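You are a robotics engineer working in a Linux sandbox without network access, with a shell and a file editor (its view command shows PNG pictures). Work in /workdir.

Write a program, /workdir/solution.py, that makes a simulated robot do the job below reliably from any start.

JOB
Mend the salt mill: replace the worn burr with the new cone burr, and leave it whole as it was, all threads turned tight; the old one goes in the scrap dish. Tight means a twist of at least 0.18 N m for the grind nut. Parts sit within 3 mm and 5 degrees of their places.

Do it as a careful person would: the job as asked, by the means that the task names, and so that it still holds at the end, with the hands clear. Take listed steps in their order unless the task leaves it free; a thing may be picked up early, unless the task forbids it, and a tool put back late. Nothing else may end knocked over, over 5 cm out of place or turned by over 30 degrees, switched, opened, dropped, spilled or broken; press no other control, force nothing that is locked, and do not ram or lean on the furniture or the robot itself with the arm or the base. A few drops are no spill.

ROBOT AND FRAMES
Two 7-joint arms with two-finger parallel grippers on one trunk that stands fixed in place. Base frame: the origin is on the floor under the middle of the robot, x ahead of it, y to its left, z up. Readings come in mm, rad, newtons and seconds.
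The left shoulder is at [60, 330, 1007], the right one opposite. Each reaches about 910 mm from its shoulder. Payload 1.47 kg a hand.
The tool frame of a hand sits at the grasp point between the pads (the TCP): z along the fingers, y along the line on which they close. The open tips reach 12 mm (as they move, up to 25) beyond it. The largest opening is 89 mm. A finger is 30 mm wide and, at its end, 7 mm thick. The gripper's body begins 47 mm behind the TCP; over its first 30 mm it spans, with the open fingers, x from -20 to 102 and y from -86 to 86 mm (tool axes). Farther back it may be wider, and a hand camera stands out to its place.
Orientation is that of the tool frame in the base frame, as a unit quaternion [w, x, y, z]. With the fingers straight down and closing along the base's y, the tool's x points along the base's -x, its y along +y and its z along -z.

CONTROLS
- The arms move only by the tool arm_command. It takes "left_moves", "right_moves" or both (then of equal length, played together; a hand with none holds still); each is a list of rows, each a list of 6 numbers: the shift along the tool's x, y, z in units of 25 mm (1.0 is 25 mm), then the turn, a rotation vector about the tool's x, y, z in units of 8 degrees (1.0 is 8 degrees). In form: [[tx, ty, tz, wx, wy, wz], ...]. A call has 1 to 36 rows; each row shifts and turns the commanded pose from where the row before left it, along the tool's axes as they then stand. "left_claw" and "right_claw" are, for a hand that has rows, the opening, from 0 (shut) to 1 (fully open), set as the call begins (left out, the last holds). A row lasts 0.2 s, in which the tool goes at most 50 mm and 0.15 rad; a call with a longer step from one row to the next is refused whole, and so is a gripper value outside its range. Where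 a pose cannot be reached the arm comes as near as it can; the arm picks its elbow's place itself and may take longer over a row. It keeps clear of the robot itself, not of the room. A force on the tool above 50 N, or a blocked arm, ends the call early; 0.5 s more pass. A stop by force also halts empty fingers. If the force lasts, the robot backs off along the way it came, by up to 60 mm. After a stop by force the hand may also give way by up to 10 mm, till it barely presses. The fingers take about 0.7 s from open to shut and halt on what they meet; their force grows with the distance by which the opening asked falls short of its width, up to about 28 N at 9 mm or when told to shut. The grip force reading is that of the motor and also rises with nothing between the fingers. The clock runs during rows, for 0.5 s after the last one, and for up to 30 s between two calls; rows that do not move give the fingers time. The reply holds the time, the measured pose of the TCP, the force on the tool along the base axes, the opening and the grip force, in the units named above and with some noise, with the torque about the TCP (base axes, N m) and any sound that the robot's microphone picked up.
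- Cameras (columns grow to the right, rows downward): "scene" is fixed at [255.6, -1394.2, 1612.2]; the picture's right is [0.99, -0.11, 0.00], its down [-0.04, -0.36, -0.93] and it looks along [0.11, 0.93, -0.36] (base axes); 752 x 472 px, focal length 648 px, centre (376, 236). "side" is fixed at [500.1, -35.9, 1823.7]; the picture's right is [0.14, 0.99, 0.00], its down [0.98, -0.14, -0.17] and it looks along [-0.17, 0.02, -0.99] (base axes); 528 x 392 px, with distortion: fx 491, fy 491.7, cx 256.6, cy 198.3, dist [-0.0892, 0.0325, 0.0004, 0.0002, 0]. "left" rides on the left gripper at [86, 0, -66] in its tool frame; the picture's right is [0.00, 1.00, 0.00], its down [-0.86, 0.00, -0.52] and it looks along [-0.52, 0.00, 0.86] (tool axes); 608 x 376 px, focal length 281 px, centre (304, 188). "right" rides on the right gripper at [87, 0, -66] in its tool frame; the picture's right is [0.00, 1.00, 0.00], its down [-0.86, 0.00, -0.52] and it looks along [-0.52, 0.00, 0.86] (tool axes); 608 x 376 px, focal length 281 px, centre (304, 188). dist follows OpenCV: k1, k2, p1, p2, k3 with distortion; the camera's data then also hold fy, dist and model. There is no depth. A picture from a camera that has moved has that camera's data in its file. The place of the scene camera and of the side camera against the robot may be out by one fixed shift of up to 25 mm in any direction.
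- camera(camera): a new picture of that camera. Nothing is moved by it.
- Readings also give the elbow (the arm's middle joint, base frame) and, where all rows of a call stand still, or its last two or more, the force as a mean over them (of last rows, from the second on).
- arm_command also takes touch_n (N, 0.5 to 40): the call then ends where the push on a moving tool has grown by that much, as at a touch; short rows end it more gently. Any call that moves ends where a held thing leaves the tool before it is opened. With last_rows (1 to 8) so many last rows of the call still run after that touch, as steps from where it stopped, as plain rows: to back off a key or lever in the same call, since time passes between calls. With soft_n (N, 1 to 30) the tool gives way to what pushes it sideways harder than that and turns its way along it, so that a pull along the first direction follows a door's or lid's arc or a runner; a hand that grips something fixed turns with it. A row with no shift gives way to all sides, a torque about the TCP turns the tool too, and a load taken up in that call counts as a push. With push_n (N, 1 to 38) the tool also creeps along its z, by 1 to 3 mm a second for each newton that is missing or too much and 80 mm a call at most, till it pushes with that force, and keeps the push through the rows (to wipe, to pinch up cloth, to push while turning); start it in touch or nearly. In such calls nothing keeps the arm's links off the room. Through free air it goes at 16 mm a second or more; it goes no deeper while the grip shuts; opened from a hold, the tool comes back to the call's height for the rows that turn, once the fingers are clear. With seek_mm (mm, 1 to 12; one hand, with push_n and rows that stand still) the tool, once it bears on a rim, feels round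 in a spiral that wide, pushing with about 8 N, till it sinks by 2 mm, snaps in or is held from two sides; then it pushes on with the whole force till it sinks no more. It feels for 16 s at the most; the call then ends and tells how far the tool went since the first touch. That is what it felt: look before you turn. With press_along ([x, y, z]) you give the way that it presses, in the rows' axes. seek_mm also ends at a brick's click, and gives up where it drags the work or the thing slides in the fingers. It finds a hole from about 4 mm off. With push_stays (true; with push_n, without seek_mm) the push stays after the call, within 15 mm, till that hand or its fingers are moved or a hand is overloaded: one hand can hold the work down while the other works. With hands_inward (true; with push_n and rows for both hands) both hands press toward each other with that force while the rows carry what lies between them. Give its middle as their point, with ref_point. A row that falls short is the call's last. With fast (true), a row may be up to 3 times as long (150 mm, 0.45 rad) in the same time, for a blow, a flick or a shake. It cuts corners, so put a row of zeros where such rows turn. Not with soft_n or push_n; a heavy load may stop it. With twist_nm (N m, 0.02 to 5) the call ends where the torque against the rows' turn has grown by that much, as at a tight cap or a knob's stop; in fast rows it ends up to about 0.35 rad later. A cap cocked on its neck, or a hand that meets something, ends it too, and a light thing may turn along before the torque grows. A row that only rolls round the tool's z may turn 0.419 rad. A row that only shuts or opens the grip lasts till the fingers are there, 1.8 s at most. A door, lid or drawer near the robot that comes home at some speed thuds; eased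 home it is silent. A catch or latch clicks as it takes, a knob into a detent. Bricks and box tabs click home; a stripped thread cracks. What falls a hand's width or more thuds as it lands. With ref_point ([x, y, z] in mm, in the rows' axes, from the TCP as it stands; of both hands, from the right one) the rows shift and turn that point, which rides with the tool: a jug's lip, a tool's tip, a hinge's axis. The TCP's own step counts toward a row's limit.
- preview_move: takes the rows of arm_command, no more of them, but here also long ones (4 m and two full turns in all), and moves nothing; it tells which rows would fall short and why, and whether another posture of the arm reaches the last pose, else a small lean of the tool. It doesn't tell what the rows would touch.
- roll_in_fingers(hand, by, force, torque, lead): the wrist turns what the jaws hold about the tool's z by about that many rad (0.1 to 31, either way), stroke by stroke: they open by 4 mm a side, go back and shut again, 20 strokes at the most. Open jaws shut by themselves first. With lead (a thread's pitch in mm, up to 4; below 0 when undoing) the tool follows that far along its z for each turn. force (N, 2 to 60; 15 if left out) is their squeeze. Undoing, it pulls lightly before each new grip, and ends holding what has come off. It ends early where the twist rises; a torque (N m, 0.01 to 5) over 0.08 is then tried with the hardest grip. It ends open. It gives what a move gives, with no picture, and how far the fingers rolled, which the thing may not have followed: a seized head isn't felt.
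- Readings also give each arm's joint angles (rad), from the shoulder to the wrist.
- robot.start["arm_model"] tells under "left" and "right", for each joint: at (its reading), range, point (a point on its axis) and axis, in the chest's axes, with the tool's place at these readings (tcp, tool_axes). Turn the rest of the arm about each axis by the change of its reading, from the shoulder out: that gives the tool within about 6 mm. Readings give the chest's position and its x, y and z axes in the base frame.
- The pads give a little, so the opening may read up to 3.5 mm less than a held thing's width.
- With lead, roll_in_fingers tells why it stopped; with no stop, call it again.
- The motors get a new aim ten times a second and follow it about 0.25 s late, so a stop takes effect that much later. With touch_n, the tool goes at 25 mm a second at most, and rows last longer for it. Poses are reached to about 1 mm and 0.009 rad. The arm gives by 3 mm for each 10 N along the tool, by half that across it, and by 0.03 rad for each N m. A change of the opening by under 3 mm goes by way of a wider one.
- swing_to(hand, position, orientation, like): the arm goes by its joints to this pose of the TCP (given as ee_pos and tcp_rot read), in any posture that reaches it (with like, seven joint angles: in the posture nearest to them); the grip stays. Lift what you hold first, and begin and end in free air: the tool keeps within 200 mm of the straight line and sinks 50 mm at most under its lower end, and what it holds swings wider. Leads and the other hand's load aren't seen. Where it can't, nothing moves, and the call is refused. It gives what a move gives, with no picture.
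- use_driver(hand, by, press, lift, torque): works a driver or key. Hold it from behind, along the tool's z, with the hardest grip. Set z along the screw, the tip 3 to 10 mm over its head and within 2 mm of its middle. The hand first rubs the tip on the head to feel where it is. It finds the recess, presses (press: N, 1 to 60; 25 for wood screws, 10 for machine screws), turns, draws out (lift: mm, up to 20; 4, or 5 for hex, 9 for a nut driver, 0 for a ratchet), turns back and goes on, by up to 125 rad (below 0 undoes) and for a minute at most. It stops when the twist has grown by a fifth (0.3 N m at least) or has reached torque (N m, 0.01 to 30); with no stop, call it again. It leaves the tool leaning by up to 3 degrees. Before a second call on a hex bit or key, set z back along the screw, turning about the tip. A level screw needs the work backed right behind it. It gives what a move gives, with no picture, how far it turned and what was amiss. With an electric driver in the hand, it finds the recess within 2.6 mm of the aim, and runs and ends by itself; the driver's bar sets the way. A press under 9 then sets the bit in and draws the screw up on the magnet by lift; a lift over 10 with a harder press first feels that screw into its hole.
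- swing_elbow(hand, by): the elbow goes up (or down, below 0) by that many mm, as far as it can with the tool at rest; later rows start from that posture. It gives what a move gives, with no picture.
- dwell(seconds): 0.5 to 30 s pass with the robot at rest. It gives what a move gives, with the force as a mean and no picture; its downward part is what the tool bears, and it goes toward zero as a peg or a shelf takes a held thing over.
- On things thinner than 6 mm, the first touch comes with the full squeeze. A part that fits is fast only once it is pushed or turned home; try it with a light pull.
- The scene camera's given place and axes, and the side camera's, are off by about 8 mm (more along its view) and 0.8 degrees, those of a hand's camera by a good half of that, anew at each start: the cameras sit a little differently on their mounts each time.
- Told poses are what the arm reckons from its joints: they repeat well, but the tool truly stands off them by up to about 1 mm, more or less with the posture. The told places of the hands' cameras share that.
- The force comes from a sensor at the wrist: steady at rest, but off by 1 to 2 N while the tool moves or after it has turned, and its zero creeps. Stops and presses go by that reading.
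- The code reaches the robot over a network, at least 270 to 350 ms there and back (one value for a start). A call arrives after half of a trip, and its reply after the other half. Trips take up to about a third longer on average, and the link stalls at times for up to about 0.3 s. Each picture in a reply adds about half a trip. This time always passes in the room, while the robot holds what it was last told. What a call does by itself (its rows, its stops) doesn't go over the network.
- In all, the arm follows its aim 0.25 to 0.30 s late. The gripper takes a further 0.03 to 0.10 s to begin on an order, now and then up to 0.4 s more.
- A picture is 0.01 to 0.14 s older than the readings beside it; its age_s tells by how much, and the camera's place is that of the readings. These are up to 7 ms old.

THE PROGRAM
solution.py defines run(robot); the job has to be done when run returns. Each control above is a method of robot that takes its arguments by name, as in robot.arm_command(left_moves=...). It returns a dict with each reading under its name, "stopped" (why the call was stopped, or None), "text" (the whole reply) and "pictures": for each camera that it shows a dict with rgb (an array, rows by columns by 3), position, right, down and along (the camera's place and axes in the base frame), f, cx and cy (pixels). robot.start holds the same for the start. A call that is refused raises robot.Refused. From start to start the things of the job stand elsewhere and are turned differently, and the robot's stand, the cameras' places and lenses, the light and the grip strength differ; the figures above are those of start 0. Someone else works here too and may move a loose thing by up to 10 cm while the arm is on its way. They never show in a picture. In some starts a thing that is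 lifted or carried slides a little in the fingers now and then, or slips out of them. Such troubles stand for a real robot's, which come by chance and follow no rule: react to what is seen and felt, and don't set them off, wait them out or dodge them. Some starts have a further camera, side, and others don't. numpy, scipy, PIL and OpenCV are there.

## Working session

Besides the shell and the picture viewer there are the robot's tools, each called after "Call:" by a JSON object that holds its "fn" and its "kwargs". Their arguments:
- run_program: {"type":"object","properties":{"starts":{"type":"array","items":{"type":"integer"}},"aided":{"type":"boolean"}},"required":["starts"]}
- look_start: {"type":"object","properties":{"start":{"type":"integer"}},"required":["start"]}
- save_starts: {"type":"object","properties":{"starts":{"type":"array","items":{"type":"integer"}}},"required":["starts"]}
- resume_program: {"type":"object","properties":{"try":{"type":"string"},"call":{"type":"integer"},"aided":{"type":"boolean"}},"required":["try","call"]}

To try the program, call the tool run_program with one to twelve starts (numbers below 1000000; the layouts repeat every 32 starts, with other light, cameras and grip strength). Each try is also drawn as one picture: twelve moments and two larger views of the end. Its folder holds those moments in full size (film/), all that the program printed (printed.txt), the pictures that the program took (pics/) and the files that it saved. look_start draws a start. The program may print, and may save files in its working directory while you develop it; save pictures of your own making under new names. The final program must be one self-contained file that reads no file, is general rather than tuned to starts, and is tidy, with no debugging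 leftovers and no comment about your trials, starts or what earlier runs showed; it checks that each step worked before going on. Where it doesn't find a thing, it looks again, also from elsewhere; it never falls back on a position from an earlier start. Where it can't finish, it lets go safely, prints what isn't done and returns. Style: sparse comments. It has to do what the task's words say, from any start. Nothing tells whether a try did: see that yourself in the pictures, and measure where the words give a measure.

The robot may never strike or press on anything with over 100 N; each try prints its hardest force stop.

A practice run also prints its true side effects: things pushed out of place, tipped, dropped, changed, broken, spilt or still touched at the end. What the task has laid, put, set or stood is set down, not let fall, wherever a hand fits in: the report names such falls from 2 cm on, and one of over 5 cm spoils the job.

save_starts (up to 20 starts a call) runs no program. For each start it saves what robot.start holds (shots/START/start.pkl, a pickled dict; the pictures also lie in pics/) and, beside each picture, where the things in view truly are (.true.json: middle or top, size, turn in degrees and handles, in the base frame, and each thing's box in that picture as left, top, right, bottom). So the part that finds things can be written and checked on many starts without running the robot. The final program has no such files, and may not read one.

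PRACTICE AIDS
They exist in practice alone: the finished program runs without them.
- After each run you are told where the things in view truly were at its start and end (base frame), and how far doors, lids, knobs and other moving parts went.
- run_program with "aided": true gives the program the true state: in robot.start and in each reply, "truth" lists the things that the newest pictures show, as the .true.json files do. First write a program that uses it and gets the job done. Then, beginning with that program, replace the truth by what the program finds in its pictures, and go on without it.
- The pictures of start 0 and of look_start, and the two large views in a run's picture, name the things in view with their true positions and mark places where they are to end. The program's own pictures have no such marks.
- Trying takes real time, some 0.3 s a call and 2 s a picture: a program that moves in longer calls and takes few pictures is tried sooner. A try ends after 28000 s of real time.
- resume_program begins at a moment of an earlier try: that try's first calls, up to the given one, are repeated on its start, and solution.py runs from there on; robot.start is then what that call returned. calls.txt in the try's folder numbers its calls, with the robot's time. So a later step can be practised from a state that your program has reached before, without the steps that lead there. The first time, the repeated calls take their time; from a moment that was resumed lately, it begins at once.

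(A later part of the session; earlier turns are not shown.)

Call:
{"fn": "run_program", "kwargs": {"starts": [56,57,58,59,60,61,62,63,64,65,66,67], "aided": false}}

```text
start 56: the program ran to its end; ended at 735 s after 388 calls; force stops 0; side effects: none; picture: runs/041_start56/film.png
truly, at the start (base frame, mm): salt mill middle [614.0, -239.0, 962.0], turned -166.0 degrees; cone burr middle [516.0, -172.0, 903.0], turned -97.0 degrees; mill cap middle [614.0, -239.0, 1020.0], turned -166.0 degrees; scrap top [506.0, -12.0, 894.0], turned 133.0 degrees; scrap dish middle [506.0, -12.0, 900.0], turned 133.0 degrees
truly, at the end (base frame, mm): salt mill middle [614.0, -237.0, 962.0], turned -165.0 degrees; cone burr middle [614.0, -237.0, 1008.0], turned -166.0 degrees; mill cap middle [614.0, -237.0, 1020.0], turned -161.0 degrees; worn burr middle [504.0, -12.0, 907.0], turned -162.0 degrees; scrap top [506.0, -12.0, 894.0], turned 133.0 degrees; kitchen scale tare button middle [704.0, -345.0, 909.0], slid to -0.0 (shut 0.0, open 2.0); cereal bowl middle [740.0, -480.0, 921.0], turned -90.0 degrees; scrap dish middle [506.0, -12.0, 900.0], turned 133.0 degrees
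truly, parts that move: kettle switch turns from 0 (shut) to 14 (open) degrees: 0 at the start, 0 to 0 on the way, 0 at the end; kettle lid turns from 0 (shut) to 82 (open) degrees: -0 at the start, -0 to -0 on the way, -0 at the end; kitchen scale tare button slides from 0 (shut) to 2 (open) mm: -0 at the start, -0 to -0 on the way, -0 at the end; cutlery drawer slides from 0 (shut) to 420 (open) mm: 0 at the start, 0 to 0 on the way, 0 at the end; store cupboard door turns from 0 (shut) to 100 (open) degrees: 0 at the start, 0 to 0 on the way, 0 at the end; cloth drawer slides from 0 (shut) to 420 (open) mm: 0 at the start, 0 to 0 on the way, 0 at the end
The mill is mended.

start 57: the program ran to its end; ended at 682 s after 367 calls; force stops 0; side effects: none; picture: runs/041_start57/film.png
truly, at the start (base frame, mm): salt mill middle [521.0, -122.0, 962.0], turned -41.0 degrees; cone burr middle [514.0, 19.0, 903.0], turned -148.0 degrees; mill cap middle [521.0, -122.0, 1020.0], turned -41.0 degrees; scrap top [532.0, 121.0, 894.0], turned 89.0 degrees; scrap dish middle [532.0, 121.0, 900.0], turned 89.0 degrees; teaspoon middle [670.0, 100.0, 897.0], turned -90.0 degrees
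truly, at the end (base frame, mm): salt mill middle [522.0, -121.0, 962.0], turned -42.0 degrees; cone burr middle [522.0, -121.0, 1008.0], turned -174.0 degrees; mill cap middle [522.0, -121.0, 1020.0], turned -40.0 degrees; worn burr middle [532.0, 122.0, 907.0], turned -40.0 degrees; scrap top [532.0, 121.0, 894.0], turned 89.0 degrees; scrap dish middle [532.0, 121.0, 900.0], turned 89.0 degrees; cereal bowl middle [740.0, -330.0, 921.0], turned -90.0 degrees; kitchen scale tare button middle [704.0, -195.0, 909.0], slid to -0.0 (shut 0.0, open 2.0)
truly, parts that move: kettle switch turns from 0 (shut) to 14 (open) degrees: 0 at the start, 0 to 0 on the way, 0 at the end; kettle lid turns from 0 (shut) to 82 (open) degrees: -0 at the start, -0 to -0 on the way, -0 at the end; kitchen scale tare button slides from 0 (shut) to 2 (open) mm: -0 at the start, -0 to -0 on the way, -0 at the end; cutlery drawer slides from 0 (shut) to 420 (open) mm: 0 at the start, 0 to 0 on the way, 0 at the end; cloth drawer slides from 0 (shut) to 420 (open) mm: 0 at the start, 0 to 0 on the way, 0 at the end; store cupboard door turns from 0 (shut) to 100 (open) degrees: 0 at the start, 0 to 0 on the way, 0 at the end
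The mill is mended.

start 58: the program ran to its end; ended at 626 s after 335 calls; force stops 0; side effects: none; picture: runs/041_start58/film.png
truly, at the start (base frame, mm): salt mill middle [543.0, -205.0, 962.0], turned -40.0 degrees; cone burr middle [421.0, -144.0, 903.0], turned 79.0 degrees; mill cap middle [543.0, -205.0, 1020.0], turned -40.0 degrees; scrap top [471.0, 29.0, 894.0], turned -115.0 degrees; scrap dish middle [471.0, 29.0, 900.0], turned -115.0 degrees; teaspoon middle [620.0, -50.0, 897.0], turned -90.0 degrees; kettle lid middle [811.0, -36.0, 1105.0], turned to -0.0 degrees (shut 0.0, open 82.0)
truly, at the end (base frame, mm): salt mill middle [542.0, -204.0, 962.0], turned -42.0 degrees; cone burr middle [542.0, -204.0, 1008.0], turned 62.0 degrees; mill cap middle [542.0, -204.0, 1020.0], turned -40.0 degrees; worn burr middle [471.0, 29.0, 907.0], turned -41.0 degrees; scrap top [471.0, 29.0, 894.0], turned -115.0 degrees; kitchen scale tare button middle [654.0, -345.0, 909.0], slid to -0.0 (shut 0.0, open 2.0); cereal bowl middle [690.0, -480.0, 921.0], turned -90.0 degrees; kitchen scale middle [740.0, -290.0, 899.0], turned -90.0 degrees; teaspoon middle [620.0, -50.0, 897.0], turned -90.0 degrees
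truly, parts that move: kettle lid turns from 0 (shut) to 82 (open) degrees: -0 at the start, -0 to -0 on the way, -0 at the end; kettle switch turns from 0 (shut) to 14 (open) degrees: 0 at the start, 0 to 0 on the way, 0 at the end; kitchen scale tare button slides from 0 (shut) to 2 (open) mm: -0 at the start, -0 to -0 on the way, -0 at the end; cloth drawer slides from 0 (shut) to 420 (open) mm: 0 at the start, 0 to 0 on the way, 0 at the end; store cupboard door turns from 0 (shut) to 100 (open) degrees: 0 at the start, 0 to 0 on the way, 0 at the end
The mill is mended.

start 59: the program ran to its end; ended at 1060 s after 559 calls; force stops 0; side effects: none; picture: runs/041_start59/film.png
truly, at the start (base frame, mm): salt mill middle [594.0, -202.0, 962.0], turned -108.0 degrees; cone burr middle [437.0, -59.0, 903.0], turned 70.0 degrees; mill cap middle [594.0, -202.0, 1020.0], turned -108.0 degrees; scrap top [504.0, 46.0, 894.0], turned 114.0 degrees; scrap dish middle [504.0, 46.0, 900.0], turned 114.0 degrees; teaspoon middle [670.0, 50.0, 897.0], turned -90.0 degrees
truly, at the end (base frame, mm): salt mill middle [594.0, -200.0, 962.0], turned -109.0 degrees; cone burr middle [594.0, -200.0, 1008.0], turned 63.0 degrees; mill cap middle [594.0, -200.0, 1020.0], turned -108.0 degrees; worn burr middle [504.0, 46.0, 907.0], turned -110.0 degrees; scrap top [504.0, 46.0, 894.0], turned 114.0 degrees; kitchen scale tare button middle [704.0, -245.0, 909.0], slid to -0.0 (shut 0.0, open 2.0); cereal bowl middle [740.0, -380.0, 921.0], turned -90.0 degrees
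truly, parts that move: kettle switch turns from 0 (shut) to 14 (open) degrees: 0 at the start, 0 to 0 on the way, 0 at the end; kettle lid turns from 0 (shut) to 82 (open) degrees: -0 at the start, -0 to -0 on the way, -0 at the end; kitchen scale tare button slides from 0 (shut) to 2 (open) mm: -0 at the start, -0 to -0 on the way, -0 at the end; cutlery drawer slides from 0 (shut) to 420 (open) mm: 0 at the start, 0 to 0 on the way, 0 at the end; cloth drawer slides from 0 (shut) to 420 (open) mm: 0 at the start, 0 to 0 on the way, 0 at the end; store cupboard door turns from 0 (shut) to 100 (open) degrees: 0 at the start, 0 to 0 on the way, 0 at the end
The mill is mended.

start 60: the program ran to its end; ended at 670 s after 360 calls; force stops 0; side effects: none; picture: runs/041_start60/film.png
truly, at the start (base frame, mm): salt mill middle [564.0, -56.0, 962.0], turned -72.0 degrees; cone burr middle [645.0, 7.0, 903.0], turned -2.0 degrees; mill cap middle [564.0, -56.0, 1020.0], turned -72.0 degrees; scrap top [541.0, 98.0, 894.0], turned 171.0 degrees; scrap dish middle [541.0, 98.0, 900.0], turned 171.0 degrees; teaspoon middle [670.0, 150.0, 897.0], turned -90.0 degrees
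truly, at the end (base frame, mm): salt mill middle [564.0, -57.0, 962.0], turned -72.0 degrees; cone burr middle [564.0, -57.0, 1008.0], turned -80.0 degrees; mill cap middle [564.0, -57.0, 1020.0], turned -72.0 degrees; worn burr middle [542.0, 98.0, 907.0], turned -73.0 degrees; scrap top [541.0, 98.0, 894.0], turned 171.0 degrees; cereal bowl middle [740.0, -280.0, 921.0], turned -90.0 degrees; scrap dish middle [541.0, 98.0, 900.0], turned 171.0 degrees
truly, parts that move: kettle switch turns from 0 (shut) to 14 (open) degrees: 0 at the start, 0 to 0 on the way, 0 at the end; kettle lid turns from 0 (shut) to 82 (open) degrees: -0 at the start, -0 to -0 on the way, -0 at the end; kitchen scale tare button slides from 0 (shut) to 2 (open) mm: -0 at the start, -0 to -0 on the way, -0 at the end; cutlery drawer slides from 0 (shut) to 420 (open) mm: 0 at the start, 0 to 0 on the way, 0 at the end; cloth drawer slides from 0 (shut) to 420 (open) mm: 0 at the start, 0 to 0 on the way, 0 at the end; store cupboard door turns from 0 (shut) to 100 (open) degrees: 0 at the start, 0 to 0 on the way, 0 at the end
The mill is mended.

start 61: the program ran to its end; ended at 688 s after 348 calls; force stops 0; side effects: none; picture: runs/041_start61/film.png
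truly, at the start (base frame, mm): salt mill middle [648.0, -151.0, 962.0], turned -73.0 degrees; cone burr middle [688.0, -237.0, 903.0], turned 73.0 degrees; mill cap middle [648.0, -151.0, 1020.0], turned -73.0 degrees; scrap top [648.0, 14.0, 894.0], turned 114.0 degrees; scrap dish middle [648.0, 14.0, 900.0], turned 114.0 degrees
truly, at the end (base frame, mm): salt mill middle [649.0, -154.0, 962.0], turned -74.0 degrees; cone burr middle [649.0, -154.0, 1008.0], turned -85.0 degrees; mill cap middle [649.0, -154.0, 1020.0], turned -73.0 degrees; worn burr middle [648.0, 14.0, 907.0], turned -76.0 degrees; scrap top [648.0, 14.0, 894.0], turned 114.0 degrees
truly, parts that move: kitchen scale tare button slides from 0 (shut) to 2 (open) mm: -0 at the start, -0 to -0 on the way, -0 at the end; kettle switch turns from 0 (shut) to 14 (open) degrees: 0 at the start, 0 to 0 on the way, 0 at the end; kettle lid turns from 0 (shut) to 82 (open) degrees: -0 at the start, -0 to -0 on the way, -0 at the end; cutlery drawer slides from 0 (shut) to 420 (open) mm: 0 at the start, 0 to 0 on the way, 0 at the end; cloth drawer slides from 0 (shut) to 420 (open) mm: 0 at the start, 0 to 0 on the way, 0 at the end; store cupboard door turns from 0 (shut) to 100 (open) degrees: 0 at the start, 0 to 0 on the way, 0 at the end
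The mill is mended.

start 62: the program ran to its end; ended at 819 s after 438 calls; force stops 0; side effects: none; picture: runs/041_start62/film.png
truly, at the start (base frame, mm): salt mill middle [572.0, -107.0, 962.0], turned -131.0 degrees; cone burr middle [629.0, -4.0, 903.0], turned -25.0 degrees; mill cap middle [572.0, -107.0, 1020.0], turned -131.0 degrees; scrap top [638.0, 117.0, 894.0], turned -5.0 degrees
truly, at the end (base frame, mm): salt mill middle [572.0, -106.0, 962.0], turned -131.0 degrees; cone burr middle [572.0, -106.0, 1008.0], turned -73.0 degrees; mill cap middle [572.0, -106.0, 1020.0], turned -132.0 degrees; worn burr middle [646.0, 119.0, 907.0], turned -124.0 degrees; scrap top [638.0, 117.0, 894.0], turned -5.0 degrees
truly, parts that move: kitchen scale tare button slides from 0 (shut) to 2 (open) mm: -0 at the start, -0 to -0 on the way, -0 at the end; kettle switch turns from 0 (shut) to 14 (open) degrees: 0 at the start, 0 to 0 on the way, 0 at the end; kettle lid turns from 0 (shut) to 82 (open) degrees: -0 at the start, -0 to -0 on the way, -0 at the end; cutlery drawer slides from 0 (shut) to 420 (open) mm: 0 at the start, 0 to 0 on the way, 0 at the end; cloth drawer slides from 0 (shut) to 420 (open) mm: 0 at the start, 0 to 0 on the way, 0 at the end; store cupboard door turns from 0 (shut) to 100 (open) degrees: 0 at the start, 0 to 0 on the way, 0 at the end
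The mill is mended.

start 63: the program ran to its end; ended at 643 s after 335 calls; force stops 0; side effects: none; picture: runs/041_start63/film.png
truly, at the start (base frame, mm): salt mill middle [520.0, -169.0, 962.0], turned -97.0 degrees; cone burr middle [662.0, -201.0, 903.0], turned -93.0 degrees; mill cap middle [520.0, -169.0, 1020.0], turned -97.0 degrees; scrap top [600.0, 15.0, 894.0], turned 46.0 degrees
truly, at the end (base frame, mm): salt mill middle [521.0, -168.0, 962.0], turned -97.0 degrees; cone burr middle [521.0, -168.0, 1008.0], turned 96.0 degrees; mill cap middle [521.0, -168.0, 1020.0], turned -97.0 degrees; worn burr middle [599.0, 16.0, 907.0], turned -96.0 degrees; scrap top [600.0, 15.0, 894.0], turned 46.0 degrees; kitchen scale tare button middle [754.0, -295.0, 909.0], slid to -0.0 (shut 0.0, open 2.0)
truly, parts that move: kettle switch turns from 0 (shut) to 14 (open) degrees: 0 at the start, 0 to 0 on the way, 0 at the end; kitchen scale tare button slides from 0 (shut) to 2 (open) mm: -0 at the start, -0 to -0 on the way, -0 at the end; kettle lid turns from 0 (shut) to 82 (open) degrees: -0 at the start, -0 to -0 on the way, -0 at the end; cutlery drawer slides from 0 (shut) to 420 (open) mm: 0 at the start, 0 to 0 on the way, 0 at the end; cloth drawer slides from 0 (shut) to 420 (open) mm: 0 at the start, 0 to 0 on the way, 0 at the end; store cupboard door turns from 0 (shut) to 100 (open) degrees: 0 at the start, 0 to 0 on the way, 0 at the end
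The mill is mended.

start 64: the program ran to its end; ended at 609 s after 333 calls; force stops 0; side effects: none; picture: runs/041_start64/film.png
truly, at the start (base frame, mm): salt mill middle [488.0, 19.0, 962.0], turned -90.0 degrees; cone burr middle [568.0, 72.0, 903.0], turned -152.0 degrees; mill cap middle [488.0, 19.0, 1020.0], turned -90.0 degrees; scrap top [506.0, -131.0, 894.0], turned 116.0 degrees; scrap dish middle [506.0, -131.0, 900.0], turned 116.0 degrees
truly, at the end (base frame, mm): salt mill middle [487.0, 19.0, 962.0], turned -89.0 degrees; cone burr middle [487.0, 18.0, 1008.0], turned -168.0 degrees; mill cap middle [487.0, 19.0, 1020.0], turned -89.0 degrees; worn burr middle [505.0, -130.0, 907.0], turned -87.0 degrees; scrap top [506.0, -131.0, 894.0], turned 116.0 degrees; scrap dish middle [506.0, -131.0, 900.0], turned 116.0 degrees; cereal bowl middle [740.0, -330.0, 921.0], turned -90.0 degrees; kitchen scale tare button middle [704.0, -195.0, 909.0], slid to -0.0 (shut 0.0, open 2.0)
truly, parts that move: kettle switch turns from 0 (shut) to 14 (open) degrees: 0 at the start, 0 to 0 on the way, 0 at the end; kettle lid turns from 0 (shut) to 82 (open) degrees: -0 at the start, -0 to -0 on the way, -0 at the end; kitchen scale tare button slides from 0 (shut) to 2 (open) mm: -0 at the start, -0 to -0 on the way, -0 at the end; cutlery drawer slides from 0 (shut) to 420 (open) mm: 0 at the start, 0 to 0 on the way, 0 at the end; store cupboard door turns from 0 (shut) to 100 (open) degrees: 0 at the start, 0 to 0 on the way, 0 at the end; cloth drawer slides from 0 (shut) to 420 (open) mm: 0 at the start, 0 to 0 on the way, 0 at the end
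The mill is mended.

start 65: the program ran to its end; ended at 249 s after 116 calls; force stops 0; side effects: sm cap on the floor; picture: runs/041_start65/film.png
truly, at the start (base frame, mm): salt mill middle [522.0, -60.0, 962.0], turned -100.0 degrees; cone burr middle [502.0, 16.0, 903.0], turned -121.0 degrees; mill cap middle [522.0, -60.0, 1020.0], turned -100.0 degrees; scrap top [465.0, 178.0, 894.0], turned 129.0 degrees; scrap dish middle [465.0, 178.0, 900.0], turned 129.0 degrees; teaspoon middle [620.0, 150.0, 897.0], turned -90.0 degrees; kitchen scale tare button middle [654.0, -145.0, 909.0], slid to -0.0 (shut 0.0, open 2.0); kettle switch middle [713.0, 113.0, 928.0], turned to 0.0 degrees (shut 0.0, open 14.0)
truly, at the end (base frame, mm): salt mill middle [522.0, -60.0, 962.0], turned -100.0 degrees; cone burr middle [502.0, 16.0, 903.0], turned -121.0 degrees; grind nut middle [522.0, -60.0, 1028.0], turned -100.0 degrees; mill cap middle [-368.0, -1294.0, 28.0], turned -12.0 degrees; worn burr middle [522.0, -60.0, 1008.0], turned -100.0 degrees; scrap top [465.0, 178.0, 894.0], turned 129.0 degrees; scrap dish middle [465.0, 178.0, 900.0], turned 129.0 degrees; cereal bowl middle [690.0, -280.0, 921.0], turned -90.0 degrees; kitchen scale tare button middle [654.0, -145.0, 909.0], slid to -0.0 (shut 0.0, open 2.0)
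truly, parts that move: kitchen scale tare button slides from 0 (shut) to 2 (open) mm: -0 at the start, -0 to -0 on the way, -0 at the end; kettle switch turns from 0 (shut) to 14 (open) degrees: 0 at the start, 0 to 0 on the way, 0 at the end; kettle lid turns from 0 (shut) to 82 (open) degrees: -0 at the start, -0 to -0 on the way, -0 at the end
Stopped: the cap was not found on the counter. Not done: take the cap off; unscrew the grind nut; put the worn burr in the scrap dish; fit the new burr; set the grind nut on; tighten the grind nut; put the cap back.

start 66: the program ran to its end; ended at 643 s after 340 calls; force stops 0; side effects: none; picture: runs/041_start66/film.png
truly, at the start (base frame, mm): salt mill middle [579.0, -196.0, 962.0], turned -102.0 degrees; cone burr middle [632.0, -56.0, 903.0], turned 151.0 degrees; mill cap middle [579.0, -196.0, 1020.0], turned -102.0 degrees; scrap top [589.0, 56.0, 894.0], turned -76.0 degrees; scrap dish middle [589.0, 56.0, 900.0], turned -76.0 degrees
truly, at the end (base frame, mm): salt mill middle [578.0, -198.0, 962.0], turned -101.0 degrees; cone burr middle [578.0, -198.0, 1008.0], turned 178.0 degrees; mill cap middle [578.0, -198.0, 1020.0], turned -101.0 degrees; worn burr middle [589.0, 56.0, 907.0], turned -98.0 degrees; scrap top [589.0, 56.0, 894.0], turned -76.0 degrees
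truly, parts that move: kettle switch turns from 0 (shut) to 14 (open) degrees: 0 at the start, 0 to 0 on the way, 0 at the end; kitchen scale tare button slides from 0 (shut) to 2 (open) mm: -0 at the start, -0 to -0 on the way, -0 at the end; cutlery drawer slides from 0 (shut) to 420 (open) mm: 0 at the start, 0 to 0 on the way, 0 at the end; cloth drawer slides from 0 (shut) to 420 (open) mm: 0 at the start, 0 to 0 on the way, 0 at the end; store cupboard door turns from 0 (shut) to 100 (open) degrees: 0 at the start, 0 to 0 on the way, 0 at the end
The mill is mended.

start 67: the program ran to its end; ended at 638 s after 341 calls; force stops 0; side effects: none; picture: runs/041_start67/film.png
truly, at the start (base frame, mm): salt mill middle [493.0, -111.0, 962.0], turned -133.0 degrees; cone burr middle [600.0, 5.0, 903.0], turned 177.0 degrees; mill cap middle [493.0, -111.0, 1020.0], turned -133.0 degrees; scrap top [560.0, 130.0, 894.0], turned -90.0 degrees; scrap dish middle [560.0, 130.0, 900.0], turned -90.0 degrees
truly, at the end (base frame, mm): salt mill middle [490.0, -112.0, 962.0], turned -133.0 degrees; cone burr middle [490.0, -112.0, 1008.0], turned -177.0 degrees; mill cap middle [490.0, -112.0, 1020.0], turned -134.0 degrees; worn burr middle [560.0, 130.0, 907.0], turned -143.0 degrees; scrap top [560.0, 130.0, 894.0], turned -90.0 degrees; kitchen scale tare button middle [704.0, -245.0, 909.0], slid to -0.0 (shut 0.0, open 2.0); cereal bowl middle [740.0, -380.0, 921.0], turned -90.0 degrees; scrap dish middle [560.0, 130.0, 900.0], turned -90.0 degrees
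truly, parts that move: kettle switch turns from 0 (shut) to 14 (open) degrees: 0 at the start, 0 to 0 on the way, 0 at the end; kettle lid turns from 0 (shut) to 82 (open) degrees: -0 at the start, -0 to -0 on the way, -0 at the end; kitchen scale tare button slides from 0 (shut) to 2 (open) mm: -0 at the start, -0 to -0 on the way, -0 at the end; cutlery drawer slides from 0 (shut) to 420 (open) mm: 0 at the start, 0 to 0 on the way, 0 at the end; cloth drawer slides from 0 (shut) to 420 (open) mm: 0 at the start, 0 to 0 on the way, 0 at the end; store cupboard door turns from 0 (shut) to 100 (open) degrees: 0 at the start, 0 to 0 on the way, 0 at the end
The mill is mended.
```

View /workdir/runs/041_start65/film.png

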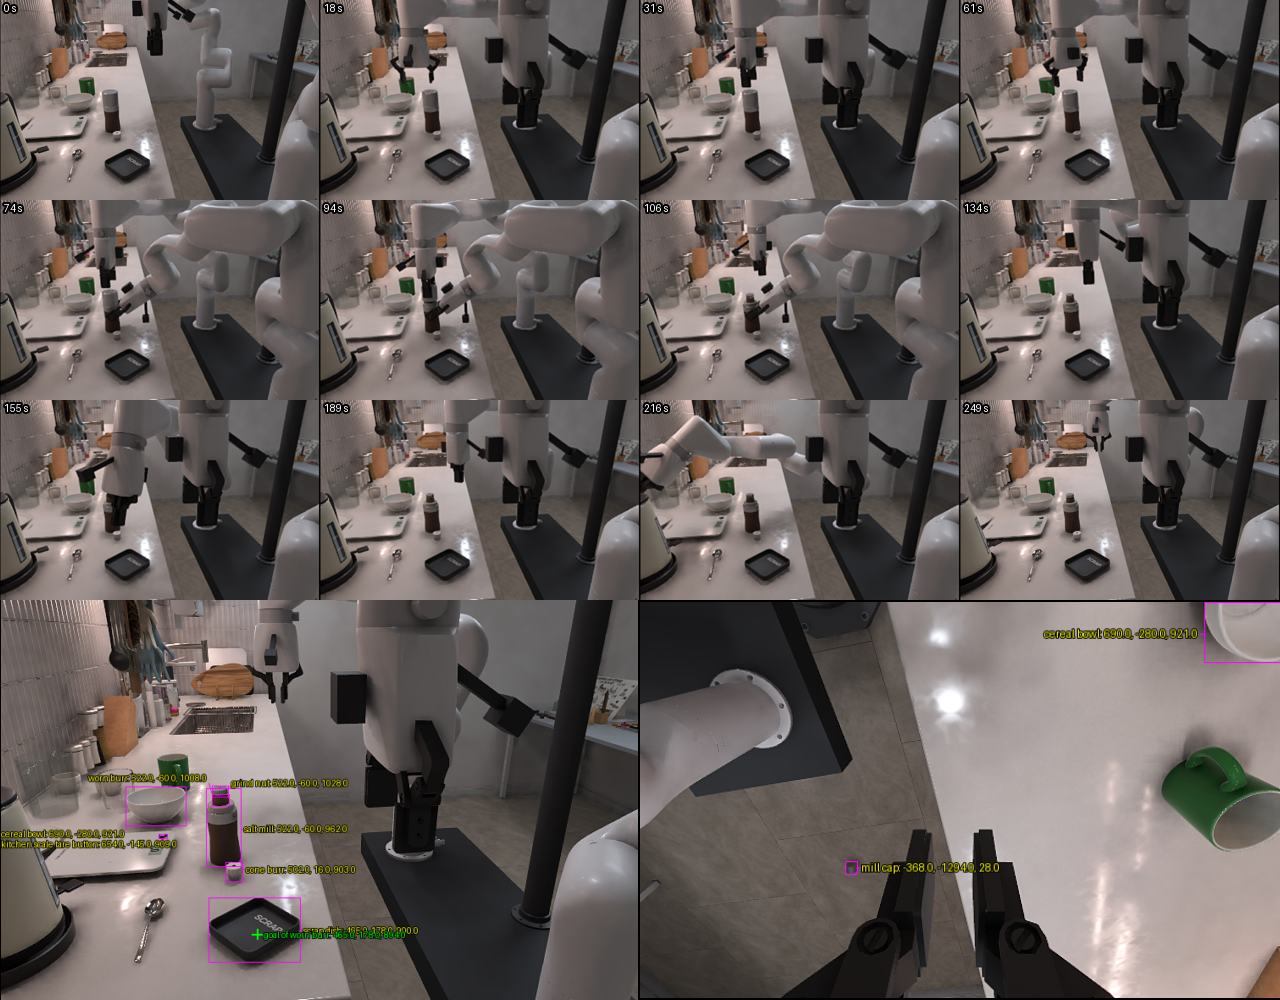

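View /workdir/runs/041_start59/film.png

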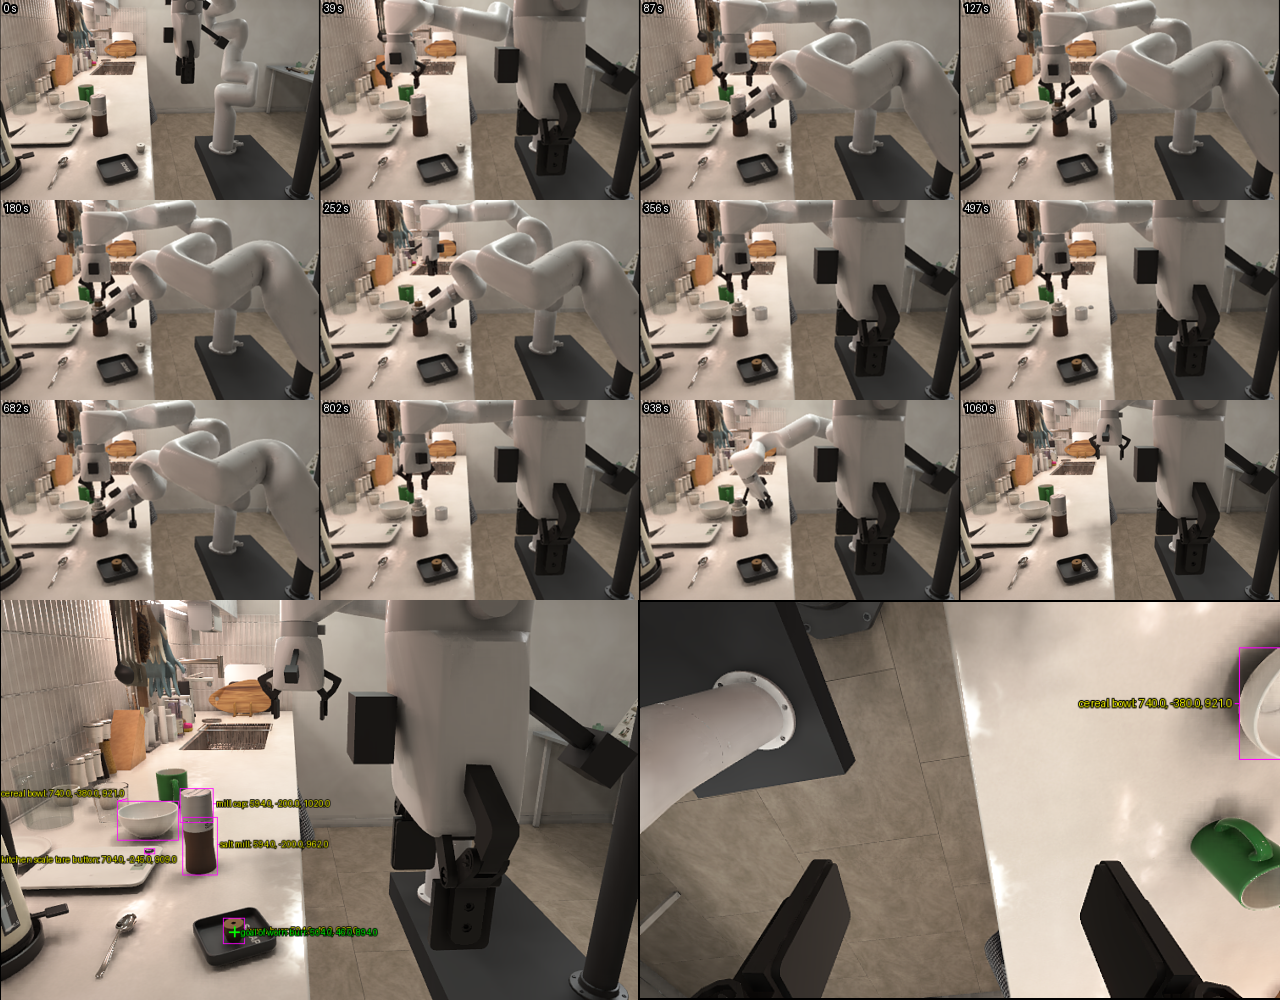

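```bash
cd /workdir && ls runs/041_start65 && sed -n 28,75p runs/041_start65/calls.txt | cut -c1-260
```

```text
calls.txt
film
film.png
pics
printed.txt
solution.py
28 60.5 s arm_command
29 60.8 s camera
30 63.0 s arm_command
31 63.3 s camera
32 65.2 s arm_command
33 67.8 s arm_command
34 70.1 s arm_command
35 71.5 s arm_command
36 71.9 s camera
37 74.0 s arm_command
38 74.3 s camera
39 76.7 s arm_command
40 78.5 s arm_command
41 78.9 s camera
42 81.4 s arm_command
43 81.7 s camera
44 82.3 s camera
45 84.0 s arm_command
46 85.7 s arm_command
47 87.1 s arm_command
48 88.4 s arm_command
49 89.7 s arm_command
50 91.8 s arm_command
51 94.0 s arm_command
52 96.1 s arm_command
53 98.3 s arm_command
54 100.6 s arm_command
55 102.3 s arm_command
56 103.4 s arm_command
57 106.2 s dwell
58 107.7 s arm_command
59 109.4 s arm_command
60 111.2 s arm_command
61 114.8 s arm_command
62 116.3 s arm_command
63 116.6 s camera
64 119.1 s arm_command
65 119.4 s camera
66 126.1 s arm_command
67 133.8 s arm_command
68 134.2 s camera
69 136.6 s arm_command
70 136.9 s camera
71 139.7 s arm_command
72 140.0 s camera
73 143.4 s arm_command
74 143.7 s camera
75 146.2 s arm_command
```

```bash
cd /workdir && cat sm.sh; sed -n 1,120p dev.py; grep -h -i -E "LOST|DROP|FELL|left the tool" runs/0{24,34,38,40}_*/dev.txt | cut -c1-200 | head -60
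```

```text
#!/bin/bash
# sm.sh RUN: trouble events and key measures of each start
for d in runs/$1_start*; do echo "== ${d##*start} $(grep -c . $d/dev.txt) $(grep "twist" $d/dev.txt | awk '{printf "%s ",$3}')"; grep "SLID\|MOVED\|STOP\|RECOVER\|NOT TAKEN\|short\|OTHER\|REFUSED\|None\|TURNED\|calib False" $d/dev.txt | sed 's/grind nut/nut/g; s/array//g; s/\.0\b//g; s/  */ /g; s/stopped in row.*left the tool.*/left the tool/' | cut -c1-125 | head -${2:-7}; done


# ---- practice logger ----
import json as _json, functools as _ft, traceback as _tb
_T, _LOG, _OUT = {}, [], open('dev.txt', 'w')
_NAMES = {CAP: 'mill cap', NUT: 'grind nut', WORN: 'worn burr', NEW: 'cone burr'}
_J = [None]
np.set_printoptions(precision=1, suppress=True, linewidth=200)

def _say(*a):
    print(f"[{_J[0].readings['time']:.0f}]" if _J[0] else '', *a, file=_OUT, flush=True)

def _top(part):
    o = _T.get(_NAMES[part])
    return None if o is None else np.array(o['centre'], float)

class _Robot:
    def __init__(s, r):
        s._r, s.start, s.Refused, s.rel, s.n = r, r.start, r.Refused, None, 0
        s.note(r.start)
    def note(s, r):
        t = r.get('truth') or []
        j = _J[0]
        for o in (t.get('things', []) if isinstance(t, dict) else t):
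            old = _T.get(o['name']); _T[o['name']] = o
            if 'centre' not in o or not j: continue
            if j.hand.load and o['name'] == _NAMES[j.hand.load] and 'right_ee_pos' in r:
                ax = Rotation.from_quat(np.roll(r['right_tcp_rot'], -1)).as_matrix()
                rel = ax.T @ (np.array(o['centre']) - r['right_ee_pos'])
                if s.rel is not None and s.rel[0] == o['name'] and np.abs(rel - s.rel[1]).max() > 2.2:
                    _say('SLID', o['name'], s.rel[1], rel, 'tilt', o['tilt'], 'tcp', r['right_ee_pos']); s.rel = None
                if s.rel is None or s.rel[0] != o['name']: s.rel = (o['name'], rel)
            elif old and np.linalg.norm(np.array(o['centre'][:2]) - old['centre'][:2]) > 4 and o['name'] in (*_NAMES.values(), 'salt mill', 'scrap dish'):
                _say('MOVED', o['name'], old['centre'], o['centre'], 'tilt', o['tilt'])
        if j and not j.hand.load: s.rel = None
        if r.get('heard'): _say('heard', r['heard'])
        st = r.get('stopped')
        if st and 'changed by' not in st and 'torque grew' not in st: _say('STOP', st[:160])
        return r
    def __getattr__(s, k):
        def f(**kw):
            s.n += 1
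            try: return s.note(getattr(s._r, k)(**kw))
            except s.Refused as e:
                _say('REFUSED', k, str(e)[:200]); raise
        return f

def _wrap(cls, name, after=None, before=None):
    fn = getattr(cls, name)
    @_ft.wraps(fn)
    def w(self, *a, **k):
        if before: before(self, *a)
        r = fn(self, *a, **k)
        if after: after(self, r, *a)
        return r
    setattr(cls, name, w)

def _err(xy, name):
    return (np.array(xy[:2]) - _T[name]['centre'][:2]) if name in _T else np.array(xy[:2])

def _look(j, v):
    st = [f.name for f in _tb.extract_stack() if f.name not in ('w', '_look', 'do', 'run', '<lambda>', '_run')][-3:]
    _LOG.append(dict(tag='/'.join(st), cam='right', call=j.robot.n, time=j.readings['time'], pos=j.readings['right_ee_pos'], rot=j.readings['right_tcp_rot'], width=j.readings['right_grip_width'],
                     held=j.hand.load and j.hand.load.name, mount=list(j.mount), mill=None if j.mill is None else list(j.mill), truth={n: o for n, o in _T.items() if n in (*_NAMES.values(), 'salt mill', 'scrap dish')}))
    _json.dump(_LOG, open('log.json', 'w'))

def _inhand(j):
    t = _top(j.hand.load)
    return (j.hand.load.name, 'in_hand', j.in_hand.middle, j.in_hand.axis, 'true', None if t is None else j.hand.axes.T @ (t - j.hand.pos), _tilt(j.hand.load))
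def _tilt(p): return _T.get(_NAMES[p], {}).get('tilt'), _T.get(_NAMES[p], {}).get('yaw')
def _pose(p, r): return (p.name, None, 'true', _top(p), _tilt(p)) if r is None else (p.name, r.middle, r.axis, 'err', _err(r.middle, _NAMES[p]), _tilt(p))

_wrap(Job, '__init__', lambda j, r, *a: _J.__setitem__(0, j))
_wrap(Job, 'look', _look)
_wrap(Job, 'calibrate', lambda j, r, *a: _say('calib', r, j.mount[:3], np.degrees(j.mount[3:]), _err(j.mill, 'salt mill')))
_wrap(Job, 'survey', lambda j, r: _say('survey dish', _err(j.dish, 'scrap dish'), 'burr', _err(j.loose[NEW].middle, 'cone burr'), 'clutter', len(j.clutter)))
_wrap(Job, 'centre_on_mill', lambda j, r: _say('  mill', _err(j.mill, 'salt mill'), 'tilt', _T.get('salt mill', {}).get('tilt')))
_wrap(Job, 'hold_mill', lambda j, r: _say('held', j.holder.read('grip_width'), round(j.holder.yaw), j.holder.read('contact_force')))
_wrap(Job, 'height_on_mill', lambda j, r, p: _say('  height', p.name, r, None if _top(p) is None else _top(p)[2] - 890 + p.height / 2))
_wrap(Job, 'examine', lambda j, r, p, xy: _say('  examine', np.array(xy[:2]), *_pose(p, r)))
_wrap(Job, 'shows_other_end', lambda j, r, p, v, q: r and _say('  OTHER END', *_pose(p, q)))
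_rec = recognise
def recognise(views, part, xy, half, axes):
    r = _rec(views, part, xy, half, axes)
    if len(axes) > 2: _say('    recognise', round(views[0].eye[2] - 890), round(r[1], 2), *_pose(part, r[0]))
    return r
_wrap(Arm, 'square_elbow', lambda a, r: _say('  elbow', a.read('joint angles')))
_wrap(Job, 'close_on', lambda j, r, p, *a: r or _say('  NOT TAKEN', j.hand.read('grip_width'), j.hand.pos))
_wrap(Job, 'turn_over', lambda j, r, p, t: _say('TURNED', *_pose(p, j.loose[p]), 'call', j.robot.n))
_wrap(Job, 'best_grasp', lambda j, r, p, *a: _say('  angles', p.name, np.array(r)))
_wrap(Job, 'pick', lambda j, r, p, *a: _say('picked', *_inhand(j)))
_wrap(Job, 'check_grip', lambda j, r: _say('  grip', *_inhand(j)))
_wrap(Job, 'park', lambda j, r, p: _say('parked', p.name, *_pose(p, j.loose[p])))
_wrap(Job, 'let_go', before=lambda j, p: j.hand.load and _say('  let go', p.name, round(j.underside(), 1), j.hand.read('contact_force')))
_wrap(Job, 'locate_dish', lambda j, r: _say('  dish', _err(j.dish, 'scrap dish')))
_wrap(Job, 'twist_home', lambda j, r: _say('twist', round(r, 2), round(j.hand.yaw), _T.get('grind nut', {}).get('centre')))
_wrap(Job, 'stroke', lambda j, r, t, s, **k: r['stopped'] and _say('  stroke stop', round(t, 1), round(j.hand.yaw), j.hand.read('ft_torque')))
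_wrap(Job, 'recover', lambda j, r: _say('RECOVER', [p.name for p in j.stack], {p.name: v.middle for p, v in j.loose.items()}))
_wrap(Job, 'do', before=lambda j, s: _say('STEP', s.__name__, 'call', j.robot.n))
_wrap(Arm, 'comes_loose', lambda a, r, *x: _say('  loose', r, round(_J[0].undone, 1)))
_wrap(Arm, 'push', lambda a, r, f, *x: a.load and _say('  push', f, 'from', _B[0], 'to', round(_J[0].underside(), 1), a.read('contact_force'), 'true off', None if _top(a.load) is None or 'salt mill' not in _T else a.axes[:2, :2].T @ _err(_top(a.load), 'salt mill')),
      before=lambda a, *x: a.load and _B.__setitem__(0, round(_J[0].underside(), 1)))
_B = [0]
def _go(a, r, *x):
    if not r['stopped'] and np.linalg.norm(a.pos - a.goal) > 4: _say('  short', a.side, a.goal, a.pos, round(a.yaw), round(a.pitch), a.read('joint angles'))
_wrap(Arm, 'go', _go)
_run = run
def run(robot):
    _run(_Robot(robot))
    _say('END', {n: (_T[n]['centre'], _T[n]['yaw'], _T[n]['tilt']) for n in ('salt mill', 'mill cap', 'worn burr') if n in _T})
[614] STOP stopped in row 7 (right hand): the held thing left the tool; the commanded pose is now the measured one
[638] STOP stopped in row 10 (right hand): the held thing left the tool; the commanded pose is now the measured one
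[715] STOP stopped in row 2 (right hand): the held thing left the tool; the commanded pose is now the measured one
[241] STOP stopped in row 9 (right hand): the held thing left the tool; the commanded pose is now the measured one
[428] STOP stopped in row 7 (right hand): the held thing left the tool; the commanded pose is now the measured one
[229] STOP stopped in row 11 (right hand): the held thing left the tool; the commanded pose is now the measured one
[315] STOP stopped in row 1 (right hand): the held thing left the tool; the commanded pose is now the measured one
[1359] STOP stopped in row 17 (right hand): the held thing left the tool; the commanded pose is now the measured one
[471] STOP stopped in row 8 (right hand): the held thing left the tool; the commanded pose is now the measured one
[368] STOP stopped in row 10 (right hand): the held thing left the tool; the commanded pose is now the measured one
[592] STOP stopped in row 8 (right hand): the held thing left the tool; the commanded pose is now the measured one
```

```bash
cd /workdir && for s in 56 57 59 60 62; do echo == $s; grep -n dwell runs/041_start$s/calls.txt | tr '\n' ';'; echo; done; ls runs/041_start65/pics | head -40
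```

```text
== 56
119:119 247.7 s dwell;185:185 366.8 s dwell;
== 57
157:157 306.4 s dwell;
== 59
197:197 386.0 s dwell;244:244 472.0 s dwell;441:441 832.9 s dwell;
== 60
305:305 569.8 s dwell;
== 62
203:203 390.2 s dwell;
000_left.json
000_left.png
000_right.json
000_right.png
000_scene.json
000_scene.png
000_side.json
000_side.png
004_right.json
004_right.png
006_right.json
006_right.png
009_right.json
009_right.png
011_right.json
011_right.png
015_right.json
015_right.png
019_right.json
019_right.png
022_right.json
022_right.png
027_right.json
027_right.png
031_right.json
031_right.png
036_right.json
036_right.png
039_right.json
039_right.png
045_right.json
045_right.png
048_right.json
048_right.png
051_right.json
051_right.png
054_right.json
054_right.png
055_right.json
055_right.png
```

```bash
cd /workdir && for f in $(grep -l "left the tool" runs/0*/dev.txt); do echo "== $f"; grep -B1 -A3 "left the tool" $f | grep -E "SLID|MOVED|RECOVER|examine|STOP" | sed 's/array//g; s/\.0\b//g; s/  */ /g; s/stopped in row.*left the tool.*/left/' | cut -c1-150 | head -8; done; for s in 56 59 62; do echo == $s; done; python - <<'E'
import json,glob
for s,c in ((56,119),(56,185),(59,197),(59,244),(59,441),(62,203)):
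    print(s,c,[l.strip() for l in open(f'/workdir/runs/041_start{s}/calls.txt')][c-4:c+8])
E
```

```text
== runs/023_start16/dev.txt
[351] STOP left
[354] MOVED grind nut [396, -358, 36] [383, -350, 7] tilt 180
[358] RECOVER ['new burr'] {'cap': ([ 610.7, -370.3]), 'grind nut': ([ 549.5, -450.8])}
== runs/024_start14/dev.txt
[614] STOP left
[622] RECOVER ['new burr', 'grind nut'] {'cap': ([ 608.7, -399. ])}
== runs/024_start17/dev.txt
[638] SLID mill cap [-1.1 -0.9 40.2] [-102.1 -345.5 722.5] tilt 109 tcp [586.6, 1, 1093.2]
[638] STOP left
[641] MOVED mill cap [239, 26, 365] [173, 54, 74] tilt 90
[645] RECOVER ['new burr', 'grind nut'] {'cap': ([586.6, 1. ])}
[715] STOP left
== runs/024_start19/dev.txt
[241] SLID grind nut [ 0.2 0.3 20.9] [-1.6 -0.6 35.9] tilt 0 tcp [650.5, -269.7, 932.9]
[241] STOP left
[259] RECOVER ['worn burr'] {'new burr': ([692.3, 70.6]), 'cap': ([ 609. , -180.3]), 'grind nut': ([ 650.5, -269.7])}
[428] STOP left
[436] RECOVER ['new burr'] {'cap': ([ 609. , -180.3]), 'grind nut': ([ 649.7, -269.3])}
== runs/024_start23/dev.txt
[229] STOP left
[244] RECOVER ['worn burr'] {'new burr': ([ 631.2, -143.2]), 'cap': ([ 560.2, -210.1]), 'grind nut': ([ 603.8, -220.1])}
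== runs/027_start23/dev.txt
[230] STOP left
== runs/030_start16/dev.txt
[380] STOP left
== runs/034_start14/dev.txt
[315] STOP left
[335] RECOVER ['worn burr', 'grind nut'] {'new burr': ([721.9, -52.8, 903. ]), 'cap': ([ 623.5, -357. , 917.9])}
[1359] STOP left
[1363] MOVED mill cap [361, -123, 791] [178, -46, 73] tilt 90
== runs/034_start17/dev.txt
[471] STOP left
[498] examine [ 539.6 -413.6] grind nut None true [ 533. -449. 897.] (180, 143)
== runs/034_start23/dev.txt
[368] STOP left
== runs/034_start28/dev.txt
[592] STOP left
[604] examine [ 528.5 -220.1] cap [ 528.5 -221.1 915. ] [0. 0. 1.] err [-0.5 -0.1] (0, -56)
[604] RECOVER ['new burr', 'grind nut'] {'cap': ([ 528.5, -221.1, 915. ])}
== 56
== 59
== 62
56 119 ['116 241.3 s arm_command', '117 243.3 s arm_command', '118 244.8 s arm_command', '119 247.7 s dwell', '120 249.2 s arm_command', '121 250.9 s arm_command', '122 252.7 s arm_command', '123 257.3 s arm_command', '124 258.4 s arm_command', '125 258.7 s camera', '126 261.2 s arm_command', '127 261.6 s camera']
56 185 ['182 361.0 s arm_command', '183 361.4 s camera', '184 363.9 s arm_command', '185 366.8 s dwell', '186 368.6 s arm_command', '187 369.7 s arm_command', '188 371.3 s arm_command', '189 371.8 s camera', '190 374.3 s arm_command', '191 374.8 s camera', '192 379.7 s arm_command', '193 382.8 s arm_command']
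59 197 ['194 378.5 s camera', '195 381.4 s arm_command', '196 383.2 s arm_command', '197 386.0 s dwell', '198 387.7 s arm_command', '199 388.0 s camera', '200 390.5 s arm_command', '201 390.8 s camera', '202 394.3 s arm_command', '203 399.5 s arm_command', '204 399.8 s camera', '205 402.5 s arm_command']
59 244 ['241 463.8 s arm_command', '242 468.1 s arm_command', '243 469.2 s arm_command', '244 472.0 s dwell', '245 473.7 s arm_command', '246 474.1 s camera', '247 476.6 s arm_command', '248 477.0 s camera', '249 480.5 s arm_command', '250 481.6 s arm_command', '251 483.5 s arm_command', '252 483.8 s camera']
59 441 ['438 825.6 s camera', '439 828.4 s arm_command', '440 830.1 s arm_command', '441 832.9 s dwell', '442 834.6 s arm_command', '443 835.0 s camera', '444 837.1 s arm_command', '445 837.4 s camera', '446 844.7 s arm_command', '447 852.6 s arm_command', '448 852.9 s camera', '449 855.5 s arm_command']
62 203 ['200 383.3 s camera', '201 386.2 s arm_command', '202 387.4 s arm_command', '203 390.2 s dwell', '204 391.2 s arm_command', '205 391.5 s camera', '206 394.0 s arm_command', '207 394.3 s camera', '208 397.7 s arm_command', '209 405.4 s arm_command', '210 405.7 s camera', '211 408.2 s arm_command']
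```

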